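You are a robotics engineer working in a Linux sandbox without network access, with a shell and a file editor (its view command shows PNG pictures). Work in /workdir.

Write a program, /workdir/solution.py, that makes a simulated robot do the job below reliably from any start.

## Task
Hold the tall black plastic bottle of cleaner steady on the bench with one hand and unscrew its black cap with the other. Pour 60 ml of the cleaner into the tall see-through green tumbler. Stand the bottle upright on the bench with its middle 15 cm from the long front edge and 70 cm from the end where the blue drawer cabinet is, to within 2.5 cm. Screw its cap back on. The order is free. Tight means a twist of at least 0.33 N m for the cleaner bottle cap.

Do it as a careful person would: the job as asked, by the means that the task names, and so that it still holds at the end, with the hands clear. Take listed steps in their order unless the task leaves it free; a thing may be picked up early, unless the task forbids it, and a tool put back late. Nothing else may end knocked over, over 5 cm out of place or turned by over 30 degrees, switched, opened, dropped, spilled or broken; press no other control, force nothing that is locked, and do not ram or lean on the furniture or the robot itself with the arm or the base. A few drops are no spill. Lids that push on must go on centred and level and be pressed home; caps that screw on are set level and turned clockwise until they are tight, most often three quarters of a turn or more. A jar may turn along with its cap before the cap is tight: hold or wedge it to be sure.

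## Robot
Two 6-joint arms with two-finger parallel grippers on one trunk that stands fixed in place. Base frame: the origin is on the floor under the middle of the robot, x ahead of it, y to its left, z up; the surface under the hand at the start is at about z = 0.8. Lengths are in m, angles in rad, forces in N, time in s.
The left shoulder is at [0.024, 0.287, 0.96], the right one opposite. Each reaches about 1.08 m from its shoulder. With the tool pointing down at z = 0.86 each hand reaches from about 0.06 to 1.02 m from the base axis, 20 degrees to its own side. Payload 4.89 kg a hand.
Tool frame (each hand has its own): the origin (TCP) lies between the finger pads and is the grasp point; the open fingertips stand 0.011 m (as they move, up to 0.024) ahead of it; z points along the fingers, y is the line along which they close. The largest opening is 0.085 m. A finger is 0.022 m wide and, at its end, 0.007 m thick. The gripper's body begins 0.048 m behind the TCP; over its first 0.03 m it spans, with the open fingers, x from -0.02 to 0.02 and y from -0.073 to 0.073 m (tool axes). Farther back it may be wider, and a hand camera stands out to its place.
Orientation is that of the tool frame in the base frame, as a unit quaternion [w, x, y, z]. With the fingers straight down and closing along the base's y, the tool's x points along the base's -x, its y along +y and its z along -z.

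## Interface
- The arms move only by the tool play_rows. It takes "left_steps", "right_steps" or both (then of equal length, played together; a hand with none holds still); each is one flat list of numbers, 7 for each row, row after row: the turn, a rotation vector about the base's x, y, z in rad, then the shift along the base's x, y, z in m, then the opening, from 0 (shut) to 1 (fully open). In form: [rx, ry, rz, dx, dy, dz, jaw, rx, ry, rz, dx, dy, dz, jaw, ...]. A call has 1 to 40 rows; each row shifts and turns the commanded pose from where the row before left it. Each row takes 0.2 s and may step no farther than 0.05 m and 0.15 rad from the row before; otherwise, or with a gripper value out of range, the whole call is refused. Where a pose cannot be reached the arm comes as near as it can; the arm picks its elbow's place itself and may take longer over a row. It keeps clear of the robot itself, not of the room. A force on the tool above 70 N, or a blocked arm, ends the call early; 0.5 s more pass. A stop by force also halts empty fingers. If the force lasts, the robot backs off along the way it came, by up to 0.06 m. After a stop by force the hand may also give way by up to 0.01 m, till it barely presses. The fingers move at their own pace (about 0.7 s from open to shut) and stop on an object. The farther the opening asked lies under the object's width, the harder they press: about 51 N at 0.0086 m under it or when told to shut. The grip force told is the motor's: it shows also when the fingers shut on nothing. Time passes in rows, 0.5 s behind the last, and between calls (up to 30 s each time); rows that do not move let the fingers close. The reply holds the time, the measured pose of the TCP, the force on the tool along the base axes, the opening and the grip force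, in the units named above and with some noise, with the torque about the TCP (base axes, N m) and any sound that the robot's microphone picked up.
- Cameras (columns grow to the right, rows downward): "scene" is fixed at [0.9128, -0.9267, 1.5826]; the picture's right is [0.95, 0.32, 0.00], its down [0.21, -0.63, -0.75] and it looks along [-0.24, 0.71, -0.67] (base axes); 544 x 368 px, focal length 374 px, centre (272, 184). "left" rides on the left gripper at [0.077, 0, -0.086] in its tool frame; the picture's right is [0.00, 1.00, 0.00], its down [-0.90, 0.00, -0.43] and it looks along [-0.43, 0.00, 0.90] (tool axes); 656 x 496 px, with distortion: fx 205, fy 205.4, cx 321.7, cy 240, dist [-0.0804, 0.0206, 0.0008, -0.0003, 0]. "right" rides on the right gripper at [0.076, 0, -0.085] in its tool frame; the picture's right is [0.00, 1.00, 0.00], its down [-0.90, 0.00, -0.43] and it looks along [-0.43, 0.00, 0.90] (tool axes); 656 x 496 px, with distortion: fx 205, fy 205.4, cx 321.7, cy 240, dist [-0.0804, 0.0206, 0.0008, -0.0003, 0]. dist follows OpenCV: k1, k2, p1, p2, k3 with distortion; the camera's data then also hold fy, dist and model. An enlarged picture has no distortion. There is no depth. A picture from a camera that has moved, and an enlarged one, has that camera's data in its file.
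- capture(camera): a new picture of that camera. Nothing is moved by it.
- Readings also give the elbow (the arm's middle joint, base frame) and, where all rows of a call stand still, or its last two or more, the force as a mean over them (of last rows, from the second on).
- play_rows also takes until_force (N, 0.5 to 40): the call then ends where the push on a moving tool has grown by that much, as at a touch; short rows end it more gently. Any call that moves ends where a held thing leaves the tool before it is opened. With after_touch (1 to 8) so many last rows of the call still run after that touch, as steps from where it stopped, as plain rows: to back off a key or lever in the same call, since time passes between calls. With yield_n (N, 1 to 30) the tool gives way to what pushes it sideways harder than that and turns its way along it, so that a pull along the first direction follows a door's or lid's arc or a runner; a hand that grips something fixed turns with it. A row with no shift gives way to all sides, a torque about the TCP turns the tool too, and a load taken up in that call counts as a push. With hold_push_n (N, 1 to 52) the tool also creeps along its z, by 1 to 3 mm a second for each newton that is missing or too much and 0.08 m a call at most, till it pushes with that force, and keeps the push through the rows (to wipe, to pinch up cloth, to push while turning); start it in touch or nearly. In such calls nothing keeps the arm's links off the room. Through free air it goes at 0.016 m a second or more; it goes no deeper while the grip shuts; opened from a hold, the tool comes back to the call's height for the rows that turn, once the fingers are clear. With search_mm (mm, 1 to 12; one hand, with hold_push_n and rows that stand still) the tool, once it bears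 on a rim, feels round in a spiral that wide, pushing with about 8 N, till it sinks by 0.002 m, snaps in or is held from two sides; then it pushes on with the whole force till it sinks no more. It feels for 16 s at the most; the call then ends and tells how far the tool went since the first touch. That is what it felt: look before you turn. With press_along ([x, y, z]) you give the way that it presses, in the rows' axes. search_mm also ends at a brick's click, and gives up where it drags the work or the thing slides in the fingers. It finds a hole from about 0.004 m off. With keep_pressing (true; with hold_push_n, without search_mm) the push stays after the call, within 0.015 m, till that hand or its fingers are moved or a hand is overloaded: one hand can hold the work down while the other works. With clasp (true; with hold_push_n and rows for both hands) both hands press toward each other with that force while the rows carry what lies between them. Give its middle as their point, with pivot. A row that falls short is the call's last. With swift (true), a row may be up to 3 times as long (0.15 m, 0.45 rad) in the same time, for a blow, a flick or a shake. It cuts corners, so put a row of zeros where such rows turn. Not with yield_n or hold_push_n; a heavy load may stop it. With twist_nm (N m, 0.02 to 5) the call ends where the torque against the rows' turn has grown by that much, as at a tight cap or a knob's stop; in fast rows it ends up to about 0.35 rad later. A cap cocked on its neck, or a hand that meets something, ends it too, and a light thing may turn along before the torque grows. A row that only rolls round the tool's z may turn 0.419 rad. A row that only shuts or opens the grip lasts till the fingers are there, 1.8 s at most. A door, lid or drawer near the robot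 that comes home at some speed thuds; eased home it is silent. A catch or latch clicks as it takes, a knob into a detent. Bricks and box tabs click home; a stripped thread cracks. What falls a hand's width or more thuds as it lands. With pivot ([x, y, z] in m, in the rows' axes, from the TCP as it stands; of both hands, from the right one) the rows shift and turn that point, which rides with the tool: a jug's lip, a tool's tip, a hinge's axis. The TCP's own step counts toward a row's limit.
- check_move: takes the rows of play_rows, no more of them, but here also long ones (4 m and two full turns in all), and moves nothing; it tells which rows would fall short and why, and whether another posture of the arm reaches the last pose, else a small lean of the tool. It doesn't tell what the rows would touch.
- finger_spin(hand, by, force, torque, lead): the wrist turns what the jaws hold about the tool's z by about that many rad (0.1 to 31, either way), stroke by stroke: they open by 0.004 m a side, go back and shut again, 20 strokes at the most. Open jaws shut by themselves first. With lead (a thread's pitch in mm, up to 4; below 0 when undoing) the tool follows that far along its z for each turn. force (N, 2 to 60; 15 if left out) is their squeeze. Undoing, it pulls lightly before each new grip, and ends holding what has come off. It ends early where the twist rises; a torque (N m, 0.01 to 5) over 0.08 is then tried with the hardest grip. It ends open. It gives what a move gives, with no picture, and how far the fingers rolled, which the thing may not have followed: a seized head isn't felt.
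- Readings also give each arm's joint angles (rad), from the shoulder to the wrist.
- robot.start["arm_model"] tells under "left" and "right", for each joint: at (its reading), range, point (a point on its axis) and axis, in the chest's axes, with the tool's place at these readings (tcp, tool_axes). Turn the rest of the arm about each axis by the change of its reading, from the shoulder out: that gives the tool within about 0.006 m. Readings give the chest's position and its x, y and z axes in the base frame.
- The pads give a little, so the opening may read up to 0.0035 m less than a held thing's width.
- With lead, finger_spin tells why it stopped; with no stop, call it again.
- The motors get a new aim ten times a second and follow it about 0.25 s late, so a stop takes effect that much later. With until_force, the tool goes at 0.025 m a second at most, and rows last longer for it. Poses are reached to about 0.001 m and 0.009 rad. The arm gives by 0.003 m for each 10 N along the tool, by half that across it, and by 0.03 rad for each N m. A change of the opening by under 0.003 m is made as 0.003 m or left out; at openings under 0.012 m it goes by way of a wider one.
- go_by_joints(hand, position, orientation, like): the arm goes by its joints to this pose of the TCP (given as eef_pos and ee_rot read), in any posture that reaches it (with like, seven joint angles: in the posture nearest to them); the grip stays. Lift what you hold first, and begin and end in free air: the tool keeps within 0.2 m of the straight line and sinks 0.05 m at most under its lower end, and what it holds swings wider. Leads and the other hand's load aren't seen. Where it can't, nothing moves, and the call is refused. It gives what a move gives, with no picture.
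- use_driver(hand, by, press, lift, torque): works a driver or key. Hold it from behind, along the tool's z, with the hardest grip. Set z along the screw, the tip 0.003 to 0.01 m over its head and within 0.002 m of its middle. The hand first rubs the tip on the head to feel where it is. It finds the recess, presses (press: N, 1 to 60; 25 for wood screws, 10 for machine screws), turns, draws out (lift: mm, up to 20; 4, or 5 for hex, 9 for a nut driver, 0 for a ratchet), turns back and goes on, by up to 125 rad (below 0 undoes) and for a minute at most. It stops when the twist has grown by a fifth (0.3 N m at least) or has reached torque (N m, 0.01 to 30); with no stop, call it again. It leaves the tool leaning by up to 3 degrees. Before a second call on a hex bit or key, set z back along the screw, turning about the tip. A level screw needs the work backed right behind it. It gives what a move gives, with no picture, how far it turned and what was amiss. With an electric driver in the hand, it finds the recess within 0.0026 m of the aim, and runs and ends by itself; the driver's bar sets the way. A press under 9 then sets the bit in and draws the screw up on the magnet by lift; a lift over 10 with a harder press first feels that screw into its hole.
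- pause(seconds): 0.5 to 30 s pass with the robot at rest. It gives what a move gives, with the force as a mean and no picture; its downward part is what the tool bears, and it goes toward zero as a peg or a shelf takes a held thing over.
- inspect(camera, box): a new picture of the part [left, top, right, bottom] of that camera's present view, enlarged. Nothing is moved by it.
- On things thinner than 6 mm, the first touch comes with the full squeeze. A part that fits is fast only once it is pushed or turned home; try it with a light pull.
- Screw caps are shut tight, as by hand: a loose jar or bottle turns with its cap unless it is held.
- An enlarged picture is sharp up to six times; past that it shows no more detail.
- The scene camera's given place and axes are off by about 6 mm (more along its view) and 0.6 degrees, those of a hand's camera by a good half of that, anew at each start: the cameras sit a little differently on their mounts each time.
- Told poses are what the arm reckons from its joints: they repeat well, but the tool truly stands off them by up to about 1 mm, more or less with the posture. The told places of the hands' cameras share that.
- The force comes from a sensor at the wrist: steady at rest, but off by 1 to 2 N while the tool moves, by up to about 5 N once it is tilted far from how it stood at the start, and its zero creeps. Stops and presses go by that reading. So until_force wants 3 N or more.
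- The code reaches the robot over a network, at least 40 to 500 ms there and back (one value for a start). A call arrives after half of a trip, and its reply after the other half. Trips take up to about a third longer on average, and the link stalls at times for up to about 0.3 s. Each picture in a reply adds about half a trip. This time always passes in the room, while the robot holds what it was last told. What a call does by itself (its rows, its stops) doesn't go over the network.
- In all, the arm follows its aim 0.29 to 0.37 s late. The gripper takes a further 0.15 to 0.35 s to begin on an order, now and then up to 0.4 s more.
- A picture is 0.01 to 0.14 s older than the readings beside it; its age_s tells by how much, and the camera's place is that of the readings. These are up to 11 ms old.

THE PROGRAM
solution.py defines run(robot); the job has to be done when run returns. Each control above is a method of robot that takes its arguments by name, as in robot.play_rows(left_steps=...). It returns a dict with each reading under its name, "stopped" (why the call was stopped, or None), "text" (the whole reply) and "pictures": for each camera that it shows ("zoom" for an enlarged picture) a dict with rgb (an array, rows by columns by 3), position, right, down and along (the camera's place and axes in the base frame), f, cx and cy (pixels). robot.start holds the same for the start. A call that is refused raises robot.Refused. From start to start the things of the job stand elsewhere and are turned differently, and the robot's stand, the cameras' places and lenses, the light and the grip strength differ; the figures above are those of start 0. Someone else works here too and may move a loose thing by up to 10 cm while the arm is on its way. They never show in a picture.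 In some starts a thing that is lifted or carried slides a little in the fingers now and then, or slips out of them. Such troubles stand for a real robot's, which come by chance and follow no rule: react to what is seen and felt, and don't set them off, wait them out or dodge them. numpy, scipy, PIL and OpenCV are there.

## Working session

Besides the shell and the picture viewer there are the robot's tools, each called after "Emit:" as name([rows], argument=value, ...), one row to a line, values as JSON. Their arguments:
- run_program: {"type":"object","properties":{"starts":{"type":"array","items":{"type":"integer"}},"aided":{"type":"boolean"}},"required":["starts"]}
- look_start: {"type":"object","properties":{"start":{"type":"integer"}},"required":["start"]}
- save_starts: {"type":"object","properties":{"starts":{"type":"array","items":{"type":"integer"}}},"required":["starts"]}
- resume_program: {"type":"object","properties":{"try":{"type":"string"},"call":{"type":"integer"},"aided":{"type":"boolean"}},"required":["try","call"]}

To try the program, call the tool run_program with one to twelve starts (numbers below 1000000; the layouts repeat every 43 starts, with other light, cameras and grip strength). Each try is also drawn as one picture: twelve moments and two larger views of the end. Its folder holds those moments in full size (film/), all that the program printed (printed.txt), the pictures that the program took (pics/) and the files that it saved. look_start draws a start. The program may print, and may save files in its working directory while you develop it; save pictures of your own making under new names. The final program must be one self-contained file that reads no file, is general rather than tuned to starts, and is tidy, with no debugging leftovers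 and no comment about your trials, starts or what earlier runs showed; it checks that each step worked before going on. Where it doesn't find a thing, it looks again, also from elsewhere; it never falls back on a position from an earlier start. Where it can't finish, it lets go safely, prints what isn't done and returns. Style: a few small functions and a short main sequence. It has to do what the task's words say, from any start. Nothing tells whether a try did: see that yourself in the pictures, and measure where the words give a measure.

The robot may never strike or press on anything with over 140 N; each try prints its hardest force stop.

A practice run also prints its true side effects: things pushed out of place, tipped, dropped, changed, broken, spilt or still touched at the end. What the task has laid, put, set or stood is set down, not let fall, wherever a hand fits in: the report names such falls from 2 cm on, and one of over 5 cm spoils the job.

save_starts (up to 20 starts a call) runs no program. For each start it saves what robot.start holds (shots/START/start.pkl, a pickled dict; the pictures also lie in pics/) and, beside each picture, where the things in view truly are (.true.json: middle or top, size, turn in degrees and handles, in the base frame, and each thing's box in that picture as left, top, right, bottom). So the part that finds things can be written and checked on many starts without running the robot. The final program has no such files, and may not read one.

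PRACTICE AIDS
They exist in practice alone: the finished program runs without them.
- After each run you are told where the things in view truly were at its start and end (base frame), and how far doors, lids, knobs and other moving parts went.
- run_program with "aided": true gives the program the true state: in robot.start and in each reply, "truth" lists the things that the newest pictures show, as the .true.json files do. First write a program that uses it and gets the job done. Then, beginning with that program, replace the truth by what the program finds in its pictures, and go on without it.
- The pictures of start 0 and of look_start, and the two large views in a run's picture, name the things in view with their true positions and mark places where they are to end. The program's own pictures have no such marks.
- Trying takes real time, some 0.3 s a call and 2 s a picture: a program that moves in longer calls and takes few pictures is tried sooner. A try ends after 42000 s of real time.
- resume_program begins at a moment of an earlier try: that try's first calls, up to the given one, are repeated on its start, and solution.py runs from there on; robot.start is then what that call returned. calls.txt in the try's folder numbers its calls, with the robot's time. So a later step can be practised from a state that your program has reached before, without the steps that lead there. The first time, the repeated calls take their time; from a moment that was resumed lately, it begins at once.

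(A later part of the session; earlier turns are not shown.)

View /workdir/v/a.png

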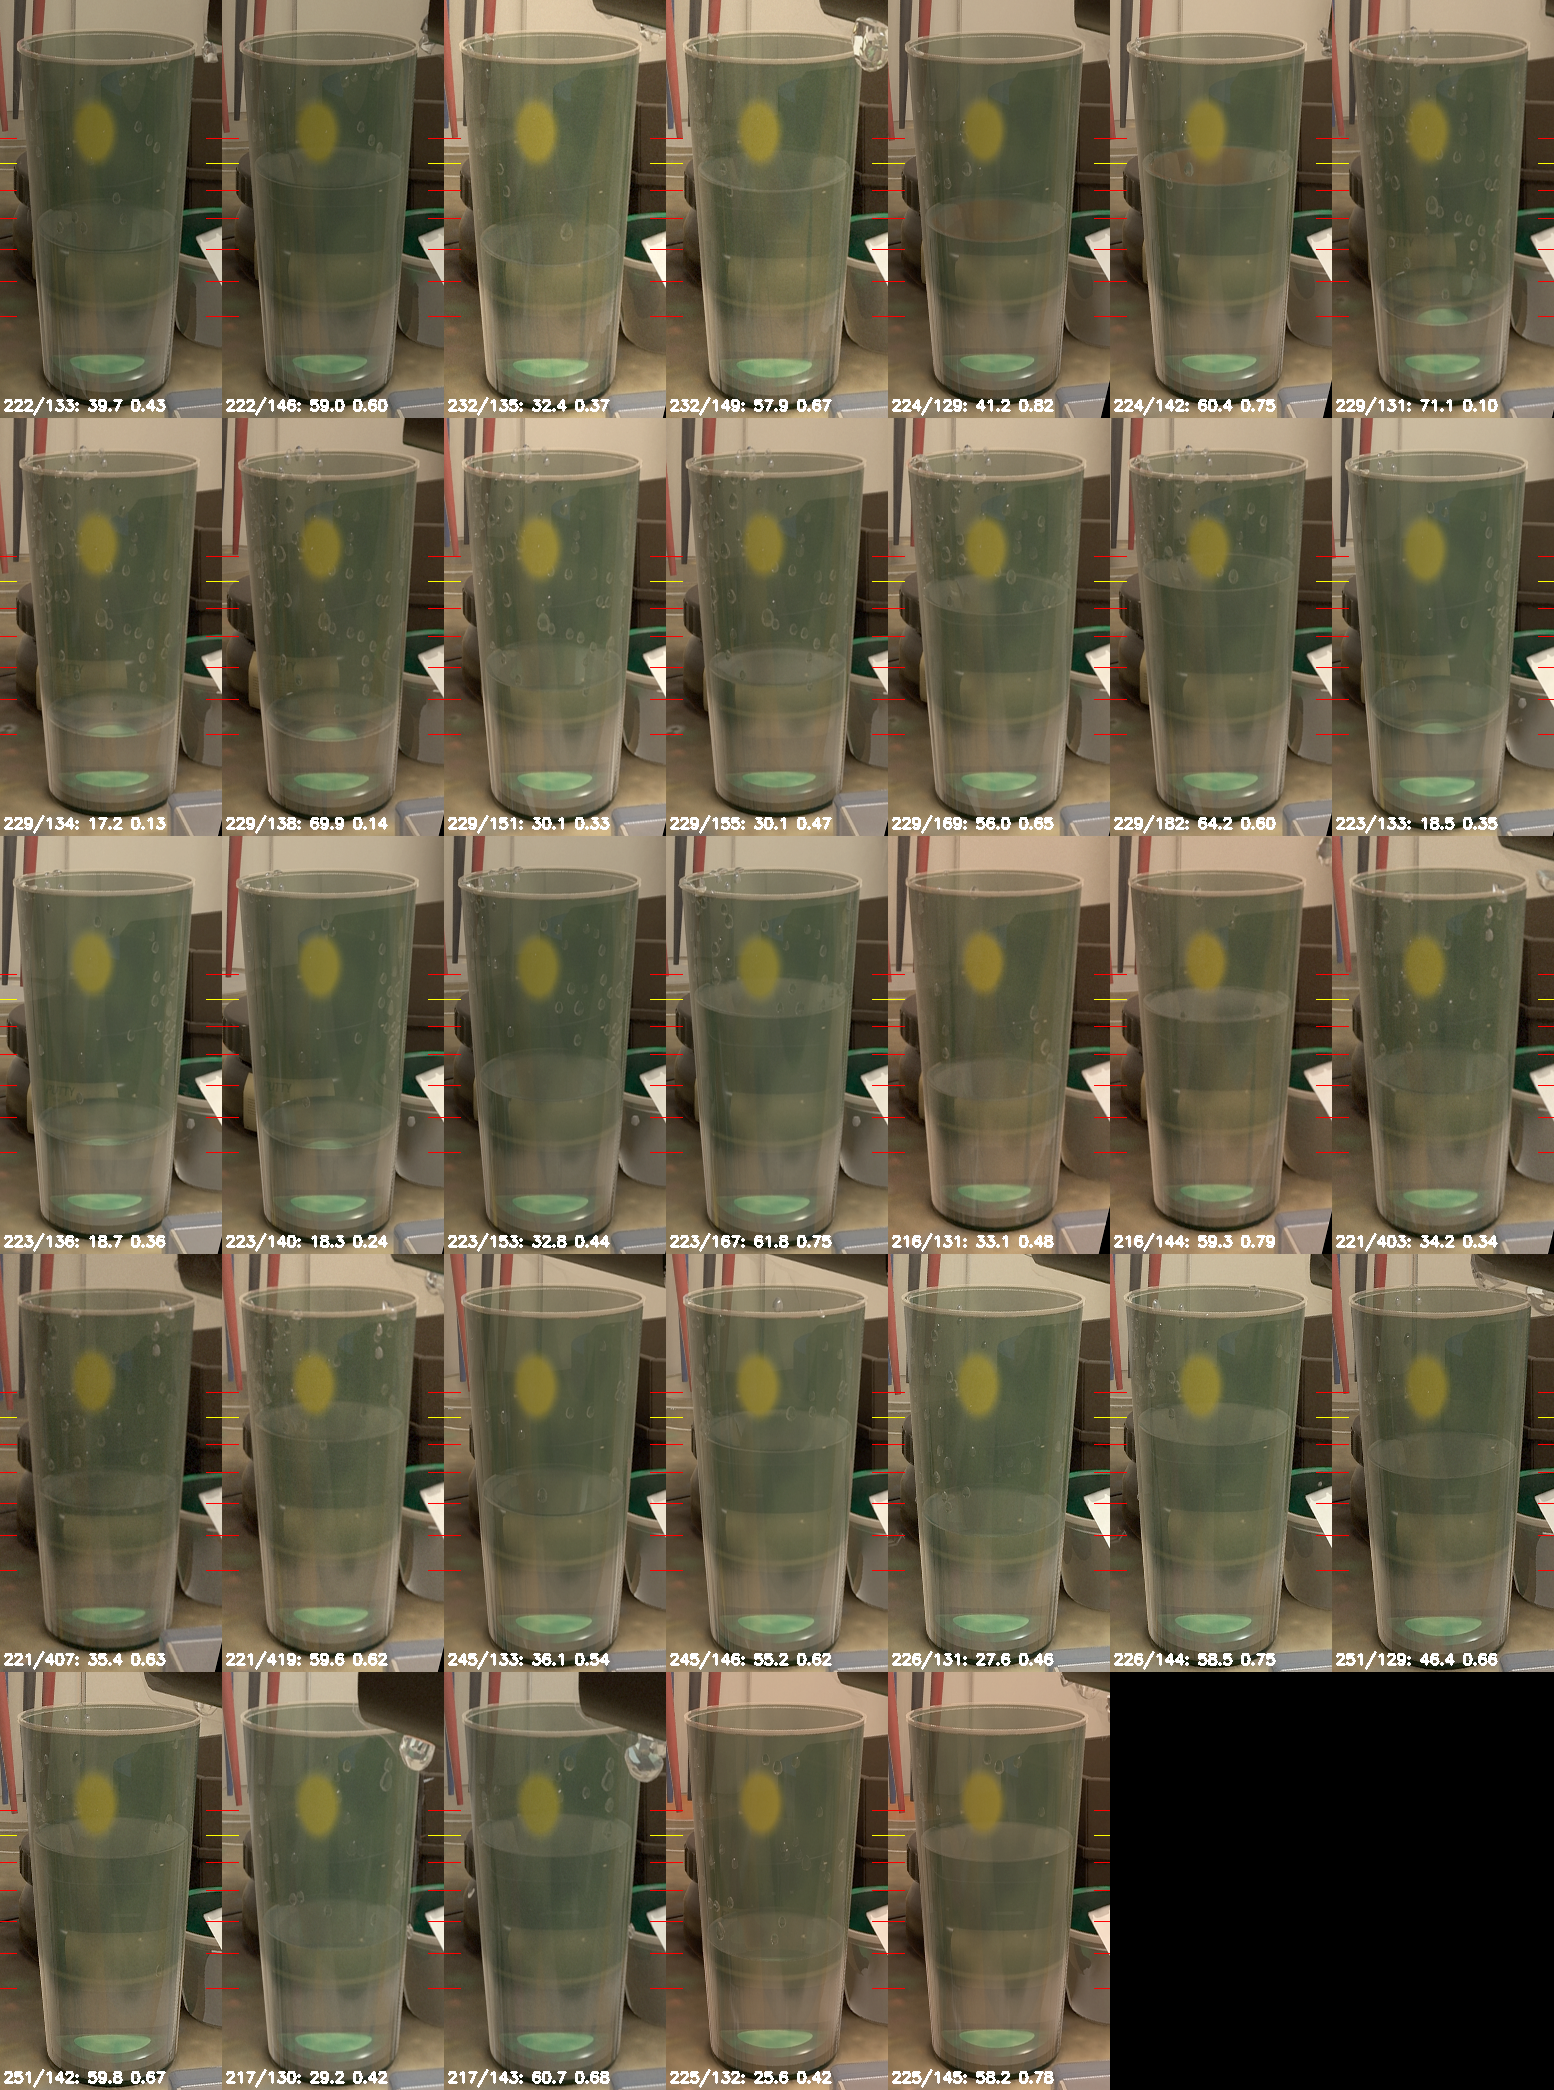

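```bash
cd /workdir; cmp solution.py final_v7.py && echo same; wc -l solution.py; ls runs | tail -15
```

```text
same
1040 solution.py
057_start136
058_start138
059_start136
060_start216
060_start217
060_start221
060_start222
060_start223
060_start224
060_start225
060_start226
060_start229
060_start232
060_start245
060_start251
```

```bash
cd /workdir; cat src/f_steps.py
```

```text
# ---------------------------------------------------------------- finding things

def find_goal(rig):
    """Measure the bench's front edge and cabinet end from above its corner; returns the bottle's place."""
    rough = [front_edge(rig.robot.start["pictures"][hand]) for hand in ("left", "right")]
    x, y = np.mean([edge[1] for edge in rough if edge] or [0.35]) + 0.14, -0.6
    for _ in range(6):
        rig.move("right", np.array([x, y, 1.12]), from_above(0))
        pic = rig.look("right")
        front = front_edge(pic)
        end = front and end_edge(pic, front)
        print("EDGES", front, end)
        if not end:
            x, y = x + (0 if front else 0.04), max(y - 0.12, -0.9)
            continue
        corner = np.linalg.solve([front[0], end[0]], [front[1], end[1]])
        if abs(y - corner[1] - 0.1) < 0.07:
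            rig.move("right", np.array([x, min(y + 0.55, -0.25), 1.12]))
            front = front_edge(rig.look("right")) or front
            print("MIDDLE", front)
            return at_height(np.linalg.solve([front[0], end[0]], [front[1] + FROM_FRONT, end[1] + FROM_END]), BENCH_Z)
        x, y = corner + [0.14, 0.1]
    raise Failure("the bench's corner was not found")


def search_tumbler(rig, views, middle, reach):
    """Look round middle from one pose of the left hand after another; returns the middle of the tumbler's rim."""
    for position, axes in views:
        rig.move("left", position, axes, step=0.02, swing=0.06)
        for spot in spot_rims(rig.look("left", drum(middle, reach)), middle, reach, 4):
            pic = rig.look("left", drum(spot, 0.045, 0.07))
            rim, score = fit_rim(pic, spot, 0.012)
            print("RIM", spot, rim, score, greenness(pic, rim))
            if score > 0.45 and greenness(pic, rim) > 0.01:
                return rim
    raise Failure("the tumbler was not found")


def find_tumbler(rig, goal):
    """Turn the left hand to its sideways posture and search the back of the bench with it."""
    views = [(np.array([0.62, y, 1.15]), from_side(yaw, 0.35)) for y, yaw in ((0.32, -0.4), (0.2, -0.1), (0.25, -0.8))]
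    rig.call("go_by_joints", hand="left", position=views[0][0].tolist(), like=[-0.2, 0, 0, 2.0, 0.3, -1.1, 0],
             orientation=np.roll(Rotation.from_matrix(views[0][1]).as_quat(), 1).tolist())
    rig.aim["left"] = views[0]
    rim = search_tumbler(rig, views, at_height(goal + [0.4, 0.25, 0], BENCH_Z + RIM_HEIGHT), 0.24)
    rig.move("left", np.array([0.6, 0.42, 1.1]), from_side(-0.2))
    return rim


def find_bottle(rig, shape):
    """The foot of the SHUT or OPEN bottle, on which two pictures from above agree."""
    pics = []
    for x, y in ((0.5, -0.25), (0.5, -0.05), (0.6, -0.2), (0.45, 0.05), (0.55, -0.35)):
        rig.move("right", np.array([x, y, 1.17]), from_above(0))
        pics = pics[-1:] + [rig.look("right")]
        for spot in spot_bottle(pics) if len(pics) == 2 else []:
            (other, first), (foot, second) = (fit_standing(pic, shape, spot, 0.03) for pic in pics)
            print("FOUND", other, first, foot, second)
            if first + second > 0.85 and np.linalg.norm(foot - other) < 0.015:
                return foot
    raise Failure("the bottle was not found standing")


def find_cap(rig, goal):
    """The foot of the loose cap on the bare front of the bench, on which two pictures from above agree."""
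    for aside in (-0.1, -0.3, 0.05, -0.45):
        middle = goal + aside * np.array([0, 1, 0])
        move_over(rig, middle + LOOK_HEIGHT * UP)
        spot, first = fit_standing(rig.look("right"), LOOSE_CAP, middle, 0.14)
        move_over(rig, spot + 0.2 * UP)
        foot, second = fit_standing(rig.look("right"), LOOSE_CAP, spot, 0.03)
        print("LOOSE", spot, first, foot, second)
        if min(first, second) > 0.28 and np.linalg.norm(foot - spot) < 0.008:
            return foot
    raise Failure("the cap was not found on the bench")


def see_bottle(rig, shape, guess):
    """The standing bottle's foot, as the right camera shows it near guess; or None."""
    foot, score = fit_standing(rig.look("right"), shape, guess, 0.03)
    print("BOTTLE", foot, score)
    return foot if score > 0.21 else None


def see_mouth(rig):
    """The middle of the held bottle's mouth in the left tool's axes."""
    for _ in range(2):
        here, axes = rig.pose("left")
        guess = here + axes @ MOUTH
        mouth, score = fit_neck(rig.look("left", drum(guess, 0.035, 0.035, 0.035)), guess, axes[:, [1, 2, 0]])
        print("MOUTH", (mouth - here) @ axes, score)
        if score > 0.45 and rig.holds("left"):
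            return (mouth - here) @ axes
        rig.shift("left", 0.02 * UP)
    raise Slip("the bottle's neck is not where it should be in the left hand")


# ---------------------------------------------------------------- bringing the bottle

def centre_over_bottle(rig, foot):
    """Look down on the bottle from two sides, which also gives the right camera's own error. Returns its foot."""
    sides = from_above(CAP_YAW - 2.4), from_above(CAP_YAW)
    for _ in range(5):
        seen = []
        for axes in sides:
            rig.move("right", foot + LOOK_HEIGHT * UP, axes, swing=0.14)
            seen.append(see_bottle(rig, SHUT, foot))
        if seen[0] is None or seen[1] is None:
            foot = find_bottle(rig, SHUT)
            continue
        error = np.append(np.linalg.solve((sides[0] - sides[1])[:2, :2], (seen[0] - seen[1])[:2]), 0)
        print("ERROR", error)
        if np.linalg.norm(error) < 0.012 and np.linalg.norm(seen[1] - foot) < 0.025:
            rig.camera_error["right"] += error
            return seen[1] - sides[1] @ error
        foot = seen[1]
    raise Failure("the bottle's place could not be measured")


def take_by_cap(rig, foot):
    """Come down over the standing bottle and close the right hand on its cap; false if it is not there."""
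    for height in (0.205, CAP_GRIP):
        touched = rig.feel("right", foot + height * UP, 4)
        seen = see_bottle(rig, SHUT, foot)
        if touched or seen is None or np.linalg.norm(seen - foot) > 0.008:
            return False
    rig.grip("right", 0)
    return rig.holds("right")


def bring_bottle(rig, goal):
    """Carry the shut bottle by its cap to the goal and hand it to the left hand. Returns about how much it holds."""
    for _ in range(5):
        rig.grip("right", CAP_OPENING)
        rig.move("right", at_height(rig.aim["right"][0], BENCH_Z + 0.32), step=0.012)
        foot = centre_over_bottle(rig, find_bottle(rig, SHUT))
        tare = rig.load("right")
        if not take_by_cap(rig, foot):
            continue
        try:
            rig.shift("right", 0.016 * UP, step=0.006)
            volume = (rig.load("right") - tare) / 9.81 * 1000 - EMPTY_GRAMS
            rig.move("right", goal + (CAP_GRIP + 0.016) * UP, step=0.015)
            rig.feel("right", goal + (CAP_GRIP - 0.012) * UP, 5)
            print("SET", rig.pose("right")[0], volume)
            rig.move("left", body_grip(goal, 0.13)[0] + [0.05, 0.05, 0.12], from_side(HOLD_YAW))
            if rig.holds("right") and volume > AMOUNT and take_by_body(rig, SHUT, goal, 0.008):
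                rig.grip("right", 0.048)
                return volume
        except Slip as slip:
            print(f"Taking the bottle again: {slip}.")
    raise Failure("the bottle could not be carried to its place")


# ---------------------------------------------------------------- holding it

def body_grip(foot, back=0.0):
    """The left hand's pose on the standing bottle's body, or so far back from it."""
    axes = from_side(HOLD_YAW)
    return foot + BOTTLE_HEIGHT * UP - axes @ (MOUTH + [0, 0, back]), axes


def upright(rig):
    """Whether the left hand is turned so that a bottle in it is upright."""
    return rig.aim["left"][1][2, 0] > 0.99


def look_down(rig, shape, guess):
    """The foot of the bottle, seen from straight above; it is looked for near guess first."""
    for _ in range(5):
        move_over(rig, guess + LOOK_HEIGHT * UP)
        foot = see_bottle(rig, shape, guess)
        if foot is not None and np.linalg.norm(foot - guess) < 0.015:
            return foot
        guess = find_bottle(rig, shape) if foot is None else foot
    raise Failure("the bottle's place could not be measured")


def let_off(rig, hand):
    """Open the hand and draw it back."""
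    rig.grip(hand, CAP_OPENING if hand == "right" else FULL_OPENING)
    rig.shift(hand, -0.12 * rig.aim[hand][1][:, 2], step=0.015)


def take_by_body(rig, shape, foot, within):
    """Close the left hand round the bottle, if the right camera still shows it that near foot; true if it holds."""
    rig.move("left", *body_grip(foot, 0.12), step=0.03)
    rig.move("left", *body_grip(foot, 0.07), step=0.02)
    seen = see_bottle(rig, shape, foot)
    if seen is not None and np.linalg.norm(seen - foot) < within:
        rig.move("left", *body_grip(foot), step=0.005)
        rig.grip("left", BODY_OPENING)
        if rig.holds("left"):
            return True
        rig.grip("left", FULL_OPENING)
    rig.move("left", *body_grip(foot, 0.12), step=0.015)
    return False


def take_standing(rig, foot):
    """Take the open bottle that stands near foot with the left hand, guided by the right camera."""
    for _ in range(4):
        foot = look_down(rig, OPEN, foot)
        if take_by_body(rig, OPEN, foot, 0.005):
            return
    raise Failure("the left hand could not take the bottle")


def held_foot(rig):
    """Where the bottle's foot is, if it has not slid in the left hand."""
    here, axes = rig.aim["left"]
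    return here + axes @ (MOUTH - [BOTTLE_HEIGHT, 0, 0])


def lift_bottle(rig, height):
    rig.move("left", at_height(rig.aim["left"][0], height), step=0.008)


def carry_bottle(rig, foot):
    """Carry the open bottle to over foot; along the bench's bare front it is kept low, where it cannot fall far."""
    height = LOW_Z if upright(rig) and rig.aim["left"][0][2] < LOW_Z + 0.03 else CARRY_Z
    grip, axes = body_grip(foot)
    lift_bottle(rig, height)
    rig.move("left", at_height(grip, height), axes, step=0.015, swing=0.05)


def stand_down(rig, foot):
    """Stand the bottle at foot if it is still held; let go and take it afresh, so that it is flat on the bench."""
    try:
        if rig.holds("left"):
            cap_aside(rig, foot)
            carry_bottle(rig, foot)
            rig.feel("left", body_grip(foot)[0] - 0.02 * UP, 6)
    except Slip as slip:
        print(f"Taking the bottle again: {slip}.")
    if not upright(rig):
        raise Failure("the bottle has fallen out of the hand")
    foot = at_height(held_foot(rig), BENCH_Z)
    let_off(rig, "left")
    take_standing(rig, foot)


def stand_bottle(rig, goal):
    """Get the open bottle to stand at the goal, with the left hand on it."""
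    for _ in range(5):
        print("STAND", held_foot(rig) - goal)
        if rig.holds("left") and np.linalg.norm(held_foot(rig) - goal) < 0.01:
            return
        stand_down(rig, goal)
    raise Failure("the bottle could not be stood at its place")


# ---------------------------------------------------------------- the cap

def roll_back(rig):
    """Undo the right wrist's roll, the way round that its joint allows."""
    joints = rig.now["right_joint angles"]
    here, axes = rig.aim["right"]
    rig.play("right", [(here, axes @ turned(UP, k / 16 * (joints[0] - CAP_YAW - joints[6]))) for k in range(1, 17)])


def spin_off(rig, seat):
    """Unscrew the cap and lift it clear of the neck."""
    for _ in range(3):
        rig.spin(-12, 1.5)
        if abs(rig.width("right") - 2 * CAP[0][0]) < 0.004:
            rig.jaw["right"] = 0.0
            rig.move("right", seat + 0.03 * UP, step=0.008)
            roll_back(rig)
            return
    raise Failure("the cap does not come off")


def move_over(rig, position):
    """Move the right hand, fingers down. If the cap drops out of it on the way, it goes on empty."""
    try:
        rig.move("right", position, from_above(CAP_YAW), step=0.02)
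    except Slip as slip:
        print(f"The cap has to be picked up: {slip}.")
        rig.move("right", position, from_above(CAP_YAW), step=0.02)


def cap_aside(rig, foot):
    move_over(rig, foot + [0, -0.18, CAP_GRIP + 0.03])


def unscrew(rig, foot):
    """Take the cap off the bottle that the left hand holds, and keep it aside."""
    rig.move("right", foot + CAP_GRIP * UP, step=0.004)
    spin_off(rig, foot + CAP_GRIP * UP)
    cap_aside(rig, foot)


def fetch_cap(rig, goal):
    """Pick the cap up from the bench, with the bottle out of the way."""
    if upright(rig) and rig.holds("left"):
        cap_aside(rig, goal)
        carry_bottle(rig, goal + [0.08, 0.32, 0])
    for _ in range(4):
        rig.grip("right", CAP_OPENING)
        foot = find_cap(rig, goal)
        move_over(rig, foot + 0.05 * UP)
        if not rig.feel("right", foot + LOOSE_CAP_GRIP * UP, 4):
            rig.grip("right", 0)
        move_over(rig, foot + (CAP_GRIP + 0.03) * UP)
        cap_aside(rig, goal)
        if rig.holds("right"):
            return
    raise Failure("the cap could not be picked up")


def roll_cap(rig, middle):
    """Pinch the cap by its faces with the left hand, roll it half a turn about middle and take it back."""
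    grip = middle + (CAP_GRIP - np.mean(CAP, 0)[1]) * UP
    rig.move("right", grip, from_above(HOLD_YAW + np.pi), step=0.02)
    rig.move("left", middle, step=0.01)
    rig.grip("left", 0)
    let_off(rig, "right")
    for tilt in (0, np.pi / 2):
        rig.move("left", middle, from_side(HOLD_YAW, tilt=tilt))
    rig.move("right", grip, step=0.01)
    rig.grip("right", 0)


def turn_cap_over(rig):
    """Leave the bottle standing while both hands turn the cap over."""
    foot = held_foot(rig)
    middle = foot + [0.1, 0.2, 0.19]
    apart = middle - 0.1 * from_side(HOLD_YAW)[:, 2]
    let_off(rig, "left")
    rig.move("left", apart, from_side(HOLD_YAW, tilt=-np.pi / 2), step=0.02)
    rig.grip("left", 0.045)
    try:
        roll_cap(rig, middle)
    except Slip as slip:
        print(f"The cap has to be picked up: {slip}.")
    rig.grip("left", 0.045)
    rig.move("left", apart, step=0.01)
    cap_aside(rig, foot)
    rig.move("left", apart, from_side(HOLD_YAW))
    rig.grip("left", FULL_OPENING)
    take_standing(rig, foot)


def held_sideways(rig):
    """Whether the cap, eased off a little, meets the neck when it is moved to either side."""
    here, axes = rig.pose("right")
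    pushes = []
    for side in (0, 0.005, -0.005):
        rig.move("right", here + 0.002 * UP + side * axes[:, 0], step=0.003)
        pushes.append(rig.now["right_ft_force"] @ axes[:, 0])
    rig.move("right", here, step=0.003)
    print("SIDEWAYS", np.round(pushes, 1))
    return pushes[2] - pushes[1] > 4.5


def seat_cap(rig, seat):
    """Set the cap on the neck by feel, from one start after another; true once it is on."""
    for offset in (0, *circle(0.004, 4)):
        rig.move("right", seat + offset + 0.025 * UP, from_above(CAP_YAW), step=0.008)
        rig.play("right", [rig.aim["right"]] * 12, hold_push_n=6, search_mm=7)
        print("SEATED", rig.pose("right")[0] - seat, np.zeros(3) + offset)
        if held_sideways(rig):
            return True
        rig.move("right", at_height(rig.aim["right"][0], seat[2] + 0.025), step=0.008)
    return False


def screw_on(rig):
    """Seat the cap, let it settle level and turn it; true once it is tight. One that will not seat is turned over."""
    seat = held_foot(rig) + CAP_GRIP * UP
    if not seat_cap(rig, seat):
        turn_cap_over(rig)
        return False
    rig.grip("right", 0.048)
    rig.move("right", seat + 0.003 * UP, from_above(CAP_YAW), step=0.005)
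    reply = rig.spin(12, TWIST)
    if rig.width("right") < 0.043:
        rig.shift("right", 0.03 * UP)
    elif "torque asked" in (reply["stopped"] or "") and abs(reply["fingers rolled"]) > 3.5:
        rig.grip("right", CAP_OPENING)
        return True
    else:
        spin_off(rig, seat)
    return False


def stand_and_close(rig, goal):
    """Stand the bottle at the goal and screw its cap on, which is picked up first if it has dropped."""
    for _ in range(6):
        try:
            if not rig.holds("right"):
                fetch_cap(rig, goal)
            stand_bottle(rig, goal)
            if rig.holds("right") and screw_on(rig):
                return
        except Slip as slip:
            print(f"Trying again: {slip}.")
    raise Failure("the cap could not be screwed on")


# ---------------------------------------------------------------- pouring

def pour_pose(rim, mouth, tilt, lift=0.0):
    """The left hand's pose that has the bottle's lip just over the tumbler at this tilt."""
    axes = from_side(POUR_YAW, tilt=tilt)
    lip = rim + LIP_BACK * from_side(POUR_YAW)[:, 1] + (lip_height(tilt) + lift) * UP
    return lip - axes @ (mouth - [0, NECK_RADIUS, 0]), axes


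def face_tumbler(rig, rim):
    """Carry the bottle upright to well in front of the tumbler and look for it again. Returns its rim."""
    lift_bottle(rig, CARRY_Z)
    views = [(at_height(rim + [-0.3, aside, 0], CARRY_Z), from_side(POUR_YAW)) for aside in (0, -0.12, 0.1)]
    return search_tumbler(rig, views, rim, 0.14)


def aim_lip(rig, rim, rest):
    """Bring the lip down over the tumbler by sight, at a tilt that does not pour yet. Returns rim and mouth."""
    for _ in range(4):
        mouth = MOUTH
        for lift in (0.06, 0.02):
            rig.move("left", *pour_pose(rim, mouth, rest, lift), step=0.012, swing=0.04)
            mouth = see_mouth(rig)
            seen, score = fit_rim(rig.look("left", drum(rim, 0.045, 0.06, 0.01)), rim, 0.02)
            print("NEAR", seen, score)
            if score < 0.33:
                break
            rim = seen
        else:
            rig.move("left", *pour_pose(rim, mouth, rest), step=0.006)
            return rim, mouth
        rim = face_tumbler(rig, rim)
    raise Failure("the lip could not be brought over the tumbler")


def gauge(rig, rim):
    """Back away, to where the liquid's surface shines, and read the amount. A faint one has to show twice; or None."""
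    faint = []
    for away in ([0, 0.05, -0.17], [0, 0.015, -0.05], [0, -0.02, 0.025]):
        rig.shift("left", from_side(POUR_YAW) @ away, step=0.015)
        rig.call("pause", seconds=3)
        level, score = read_level(rig.look("left", drum(rim, 0.032, 0.095, 0.01)), rim)
        if score > 0.36 or score > 0.24 and any(abs(level - other) < 3 for other in faint):
            return level
        faint += [level] * bool(score > 0.24)
    return None


def reach_tumbler(rig, goal, rim, rest):
    """Get the lip over the tumbler; a bottle that slips on the way is stood down and taken again."""
    abreast = np.array([goal[0] + 0.08, rim[1], BENCH_Z])
    for _ in range(5):
        try:
            if upright(rig):
                carry_bottle(rig, abreast)
                if np.linalg.norm(see_mouth(rig) - MOUTH) > 0.014:
                    raise Slip("it has slid in the left hand")
                rim = face_tumbler(rig, rim)
            return aim_lip(rig, rim, rest)
        except Slip as slip:
            print(f"Taking the bottle again: {slip}.")
            stand_down(rig, abreast)
            cap_aside(rig, goal)
    raise Failure("the bottle keeps slipping")


def dip_bottle(rig, rim, mouth, tilts):
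    """Tip the bottle about its lip through the tilts and let the liquid settle."""
    stopped = rig.play("left", [pour_pose(rim, mouth, tilt) for tilt in tilts[[0, 0, 0, *range(len(tilts))]]])
    if stopped:
        raise Failure(f"the pour was stopped: {stopped}")
    rig.call("pause", seconds=3)


def pour(rig, goal, rim, volume):
    """Pour in brisk dips; the level after each tells how full the bottle really is. Returns the amount poured."""
    rest = min(tilt_for(volume, 0) - 0.12, 1.35)
    poured, unread, most = 0.0, [rest], 33
    for _ in range(7):
        gain = outflow(volume, unread)
        if poured + gain > AMOUNT - 3.5:
            raise Failure(f"the level cannot be read, though about {poured + gain:.0f} ml should have come out")
        rim, mouth = reach_tumbler(rig, goal, rim, rest)
        tilts = plan_dip(volume - gain, rest, min(AMOUNT + 1 - poured - gain, most))
        dip_bottle(rig, rim, mouth, tilts)
        level, unread, most = gauge(rig, rim), [*unread, *tilts], 18
        print("DIP", [round(volume, 1), np.round(unread, 4).tolist(), round(outflow(volume, unread), 1), level])
        print("dip: volume", round(volume), "expected", round(outflow(volume, unread), 1), "level", level)
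        if level is None:
            continue
        if level > AMOUNT - 3.5:
            return level
        gain = max(level - poured, 1)
        volume = solve(lambda before: outflow(before, unread), gain, volume - 100, volume + 100) - gain
        poured, unread, most = level, [rest], 42
    raise Failure(f"only {poured:.0f} ml came out")


# ---------------------------------------------------------------- the job

def set_down(rig, hand):
    """Set down what the hand still holds in the air, open it and take it clear."""
    here = rig.aim[hand][0]
    if rig.holds(hand) and hand == "right":
        cap_aside(rig, at_height(here, BENCH_Z))
        rig.feel(hand, at_height(rig.aim[hand][0], BENCH_Z + 0.015), 5)
    elif rig.holds(hand) and here[2] > BENCH_Z + BODY_GRIP + 0.003:
        if not upright(rig):
            rig.move(hand, at_height(here - [0.2, 0, 0], CARRY_Z), from_side(POUR_YAW), step=0.015, swing=0.05)
        rig.feel(hand, at_height(rig.aim[hand][0], BENCH_Z + 0.03), 5)
    let_off(rig, hand)


def let_go(rig):
    for hand in ("right", "left"):
        try:
            set_down(rig, hand)
        except (Failure, rig.robot.Refused) as trouble:
            print(f"The {hand} hand could not get clear: {trouble}.")


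def leave_in_place(rig, goal):
    """Let go and see that the shut bottle stands at the goal; if not, carry it there again."""
    for _ in range(3):
        let_go(rig)
        if np.linalg.norm(look_down(rig, SHUT, goal) - goal) < 0.015:
            rig.shift("right", 0.08 * UP)
            return
        bring_bottle(rig, goal)
    raise Failure("the bottle does not stay at its place")


def run(robot):
    rig = Rig(robot)
    undone = ["unscrewing the cap", "pouring 60 ml", "screwing the cap on", "leaving the bottle at its place"]
    try:
        goal = find_goal(rig)
        print("GOAL", goal)
        rim = find_tumbler(rig, goal)
        volume = bring_bottle(rig, goal)
        unscrew(rig, goal)
        undone.remove("unscrewing the cap")
        try:
            print(f"Poured {pour(rig, goal, rim, volume):.0f} ml.")
            undone.remove("pouring 60 ml")
        except Failure as trouble:
            print(f"Trouble: {trouble}.")
        stand_and_close(rig, goal)
        undone.remove("screwing the cap on")
        leave_in_place(rig, goal)
        undone.remove("leaving the bottle at its place")
    except (Failure, robot.Refused) as trouble:
        print(f"Trouble: {trouble}.")
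        let_go(rig)
    print("Not done: " + ", ".join(undone) + "." if undone else "Done.")
```

```bash
cd /workdir; cat runs/060_start221/printed.txt; cat runs/060_start221/calls.txt | sed -n 1,400p | cut -c1-150 | head -420
```

```text
Taking the bottle again: the right hand lost its hold.
Poured 59 ml.
Done.
1 2.5 s play_rows
2 2.6 s capture
3 5.6 s play_rows
4 5.7 s capture
5 10.1 s play_rows
6 10.2 s capture
7 13.9 s go_by_joints
8 14.8 s play_rows
9 14.8 s inspect
10 15.4 s inspect
11 17.0 s play_rows
12 18.3 s play_rows
13 19.1 s play_rows
14 21.3 s play_rows
15 21.4 s capture
16 23.3 s play_rows
17 23.4 s capture
18 27.9 s play_rows
19 28.0 s capture
20 32.4 s play_rows
21 32.5 s capture
22 33.5 s play_rows
23 34.3 s play_rows
24 35.2 s play_rows
25 36.1 s play_rows
26 37.0 s play_rows
27 37.9 s play_rows
28 38.8 s play_rows
29 39.6 s play_rows
30 40.5 s play_rows
31 41.4 s play_rows
32 42.3 s play_rows
33 43.2 s play_rows
34 44.0 s play_rows
35 44.9 s play_rows
36 45.8 s play_rows
37 46.7 s play_rows
38 47.5 s play_rows
39 48.4 s play_rows
40 49.3 s play_rows
41 50.2 s play_rows
42 51.1 s play_rows
43 51.9 s play_rows
44 52.8 s play_rows
45 53.7 s play_rows
46 57.6 s play_rows
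47 57.7 s capture
48 60.5 s play_rows
49 60.6 s capture
50 62.2 s play_rows
51 63.4 s play_rows
52 64.3 s play_rows
53 65.2 s play_rows
54 66.1 s play_rows
55 67.0 s play_rows
56 67.8 s play_rows
57 68.7 s play_rows
58 69.6 s play_rows
59 70.5 s play_rows
60 71.4 s play_rows
61 72.2 s play_rows
62 73.1 s play_rows
63 74.0 s play_rows
64 74.9 s play_rows
65 75.8 s play_rows
66 76.6 s play_rows
67 77.5 s play_rows
68 78.4 s play_rows
69 79.3 s play_rows
70 80.2 s play_rows
71 81.3 s play_rows
72 82.2 s play_rows
73 83.0 s play_rows
74 83.9 s play_rows
75 84.8 s play_rows
76 87.8 s play_rows
77 90.0 s play_rows
78 93.7 s play_rows
79 95.3 s play_rows
80 96.6 s play_rows
81 96.7 s capture
82 98.3 s play_rows
83 99.6 s play_rows
84 102.7 s play_rows
85 104.3 s play_rows
86 104.5 s capture
87 106.6 s play_rows
88 106.7 s capture
89 110.3 s play_rows
90 110.4 s capture
91 114.8 s play_rows
92 114.9 s capture
93 115.9 s play_rows
94 116.7 s play_rows
95 117.6 s play_rows
96 118.5 s play_rows
97 119.4 s play_rows
98 120.3 s play_rows
99 121.2 s play_rows
100 122.0 s play_rows
101 123.0 s play_rows
102 123.8 s play_rows
103 124.7 s play_rows
104 125.6 s play_rows
105 126.5 s play_rows
106 127.3 s play_rows
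107 128.2 s play_rows
108 129.1 s play_rows
109 130.0 s play_rows
110 130.9 s play_rows
111 131.8 s play_rows
112 132.6 s play_rows
113 133.5 s play_rows
114 134.4 s play_rows
115 135.3 s play_rows
116 136.2 s play_rows
117 140.1 s play_rows
118 140.2 s capture
119 143.0 s play_rows
120 143.1 s capture
121 144.9 s play_rows
122 146.3 s play_rows
123 148.0 s play_rows
124 150.8 s play_rows
125 152.5 s play_rows
126 152.6 s capture
127 154.7 s play_rows
128 154.8 s capture
129 158.5 s play_rows
130 158.6 s capture
131 162.9 s play_rows
132 163.2 s capture
133 164.2 s play_rows
134 165.1 s play_rows
135 166.0 s play_rows
136 166.8 s play_rows
137 167.7 s play_rows
138 168.6 s play_rows
139 169.5 s play_rows
140 170.4 s play_rows
141 171.3 s play_rows
142 172.2 s play_rows
143 173.1 s play_rows
144 173.9 s play_rows
145 174.8 s play_rows
146 175.7 s play_rows
147 176.6 s play_rows
148 177.5 s play_rows
149 178.3 s play_rows
150 179.2 s play_rows
151 180.1 s play_rows
152 181.0 s play_rows
153 181.9 s play_rows
154 182.8 s play_rows
155 183.6 s play_rows
156 184.5 s play_rows
157 188.4 s play_rows
158 188.5 s capture
159 191.3 s play_rows
160 191.3 s capture
161 193.2 s play_rows
162 194.4 s play_rows
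163 195.3 s play_rows
164 196.2 s play_rows
165 197.1 s play_rows
166 197.9 s play_rows
167 198.8 s play_rows
168 199.8 s play_rows
169 200.7 s play_rows
170 201.5 s play_rows
171 202.4 s play_rows
172 203.3 s play_rows
173 204.2 s play_rows
174 205.1 s play_rows
175 205.9 s play_rows
176 206.8 s play_rows
177 207.7 s play_rows
178 208.6 s play_rows
179 209.5 s play_rows
180 210.3 s play_rows
181 211.2 s play_rows
182 212.1 s play_rows
183 213.0 s play_rows
184 213.9 s play_rows
185 214.8 s play_rows
186 215.6 s play_rows
187 216.5 s play_rows
188 218.7 s play_rows
189 220.1 s play_rows
190 221.8 s play_rows
191 223.1 s play_rows
192 223.2 s capture
193 224.8 s play_rows
194 226.3 s play_rows
195 229.3 s play_rows
196 231.0 s play_rows
197 231.1 s capture
198 233.9 s play_rows
199 234.0 s capture
200 238.5 s play_rows
201 238.6 s capture
202 242.9 s play_rows
203 243.0 s capture
204 244.0 s play_rows
205 244.9 s play_rows
206 245.8 s play_rows
207 246.7 s play_rows
208 247.5 s play_rows
209 248.4 s play_rows
210 249.3 s play_rows
211 250.2 s play_rows
212 251.1 s play_rows
213 251.9 s play_rows
214 252.8 s play_rows
215 253.7 s play_rows
216 254.6 s play_rows
217 255.5 s play_rows
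218 256.4 s play_rows
219 257.2 s play_rows
220 258.1 s play_rows
221 259.0 s play_rows
222 259.9 s play_rows
223 260.8 s play_rows
224 261.7 s play_rows
225 262.5 s play_rows
226 263.4 s play_rows
227 264.3 s play_rows
228 268.2 s play_rows
229 268.3 s capture
230 271.1 s play_rows
231 271.1 s capture
232 272.9 s play_rows
233 274.2 s play_rows
234 275.1 s play_rows
235 276.0 s play_rows
236 276.9 s play_rows
237 277.7 s play_rows
238 278.6 s play_rows
239 279.5 s play_rows
240 280.4 s play_rows
241 281.3 s play_rows
242 282.2 s play_rows
243 283.1 s play_rows
244 283.9 s play_rows
245 284.8 s play_rows
246 285.7 s play_rows
247 286.6 s play_rows
248 287.4 s play_rows
249 288.3 s play_rows
250 289.2 s play_rows
251 290.1 s play_rows
252 291.0 s play_rows
253 291.9 s play_rows
254 292.7 s play_rows
255 293.6 s play_rows
256 294.5 s play_rows
257 295.4 s play_rows
258 296.3 s play_rows
259 298.4 s play_rows
260 299.9 s play_rows
261 301.6 s play_rows
262 302.9 s play_rows
263 302.9 s capture
264 304.5 s play_rows
265 306.0 s play_rows
266 309.1 s play_rows
267 310.8 s play_rows
268 310.9 s capture
269 313.6 s play_rows
270 313.7 s capture
271 317.4 s play_rows
272 317.4 s capture
273 321.8 s play_rows
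274 321.9 s capture
275 322.9 s play_rows
276 323.8 s play_rows
277 324.6 s play_rows
278 325.5 s play_rows
279 326.4 s play_rows
280 327.3 s play_rows
281 328.2 s play_rows
282 329.1 s play_rows
283 329.9 s play_rows
284 330.8 s play_rows
285 331.7 s play_rows
286 332.7 s play_rows
287 333.6 s play_rows
288 334.5 s play_rows
289 335.4 s play_rows
290 336.3 s play_rows
291 337.1 s play_rows
292 338.0 s play_rows
293 338.9 s play_rows
294 339.8 s play_rows
295 340.7 s play_rows
296 341.6 s play_rows
297 342.5 s play_rows
298 343.3 s play_rows
299 347.2 s play_rows
300 347.3 s capture
301 350.1 s play_rows
302 350.2 s capture
303 352.0 s play_rows
304 353.3 s play_rows
305 354.2 s play_rows
306 355.1 s play_rows
307 355.9 s play_rows
308 356.8 s play_rows
309 357.7 s play_rows
310 358.6 s play_rows
311 359.5 s play_rows
312 360.4 s play_rows
313 361.2 s play_rows
314 362.1 s play_rows
315 363.0 s play_rows
316 363.9 s play_rows
317 364.8 s play_rows
318 365.6 s play_rows
319 366.5 s play_rows
320 367.4 s play_rows
321 368.3 s play_rows
322 369.2 s play_rows
323 370.1 s play_rows
324 370.9 s play_rows
325 371.8 s play_rows
326 372.7 s play_rows
327 373.6 s play_rows
328 374.4 s play_rows
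329 375.3 s play_rows
330 377.5 s play_rows
331 379.0 s play_rows
332 380.7 s play_rows
333 381.9 s play_rows
334 382.0 s capture
335 385.8 s play_rows
336 387.3 s play_rows
337 388.6 s play_rows
338 389.4 s play_rows
339 428.7 s finger_spin
340 430.0 s play_rows
341 433.9 s play_rows
342 437.4 s play_rows
343 438.6 s play_rows
344 443.1 s play_rows
345 443.2 s inspect
346 447.1 s play_rows
347 448.6 s play_rows
348 448.7 s inspect
349 448.9 s inspect
350 456.6 s play_rows
351 456.6 s inspect
352 457.1 s inspect
353 458.7 s play_rows
354 458.8 s inspect
355 459.3 s inspect
356 460.9 s play_rows
357 466.0 s play_rows
358 469.6 s pause
359 472.7 s play_rows
360 476.3 s pause
361 476.4 s inspect
362 478.0 s play_rows
363 481.6 s pause
364 481.6 s inspect
365 487.0 s play_rows
366 487.1 s inspect
367 487.6 s inspect
368 489.2 s play_rows
369 489.3 s inspect
370 489.8 s inspect
371 491.4 s play_rows
372 496.1 s play_rows
373 499.7 s pause
374 502.8 s play_rows
375 506.3 s pause
376 506.4 s inspect
377 507.4 s play_rows
378 510.3 s play_rows
379 516.6 s play_rows
380 525.2 s play_rows
381 526.8 s play_rows
382 528.3 s play_rows
383 530.8 s play_rows
384 533.5 s play_rows
385 533.6 s capture
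386 534.5 s play_rows
387 535.8 s play_rows
388 535.9 s capture
389 539.7 s play_rows
390 541.7 s play_rows
391 543.8 s play_rows
392 551.3 s play_rows
393 552.2 s play_rows
394 553.3 s play_rows
395 554.8 s play_rows
396 555.8 s play_rows
397 557.1 s play_rows
398 558.0 s play_rows
399 597.3 s finger_spin
400 598.6 s play_rows
```

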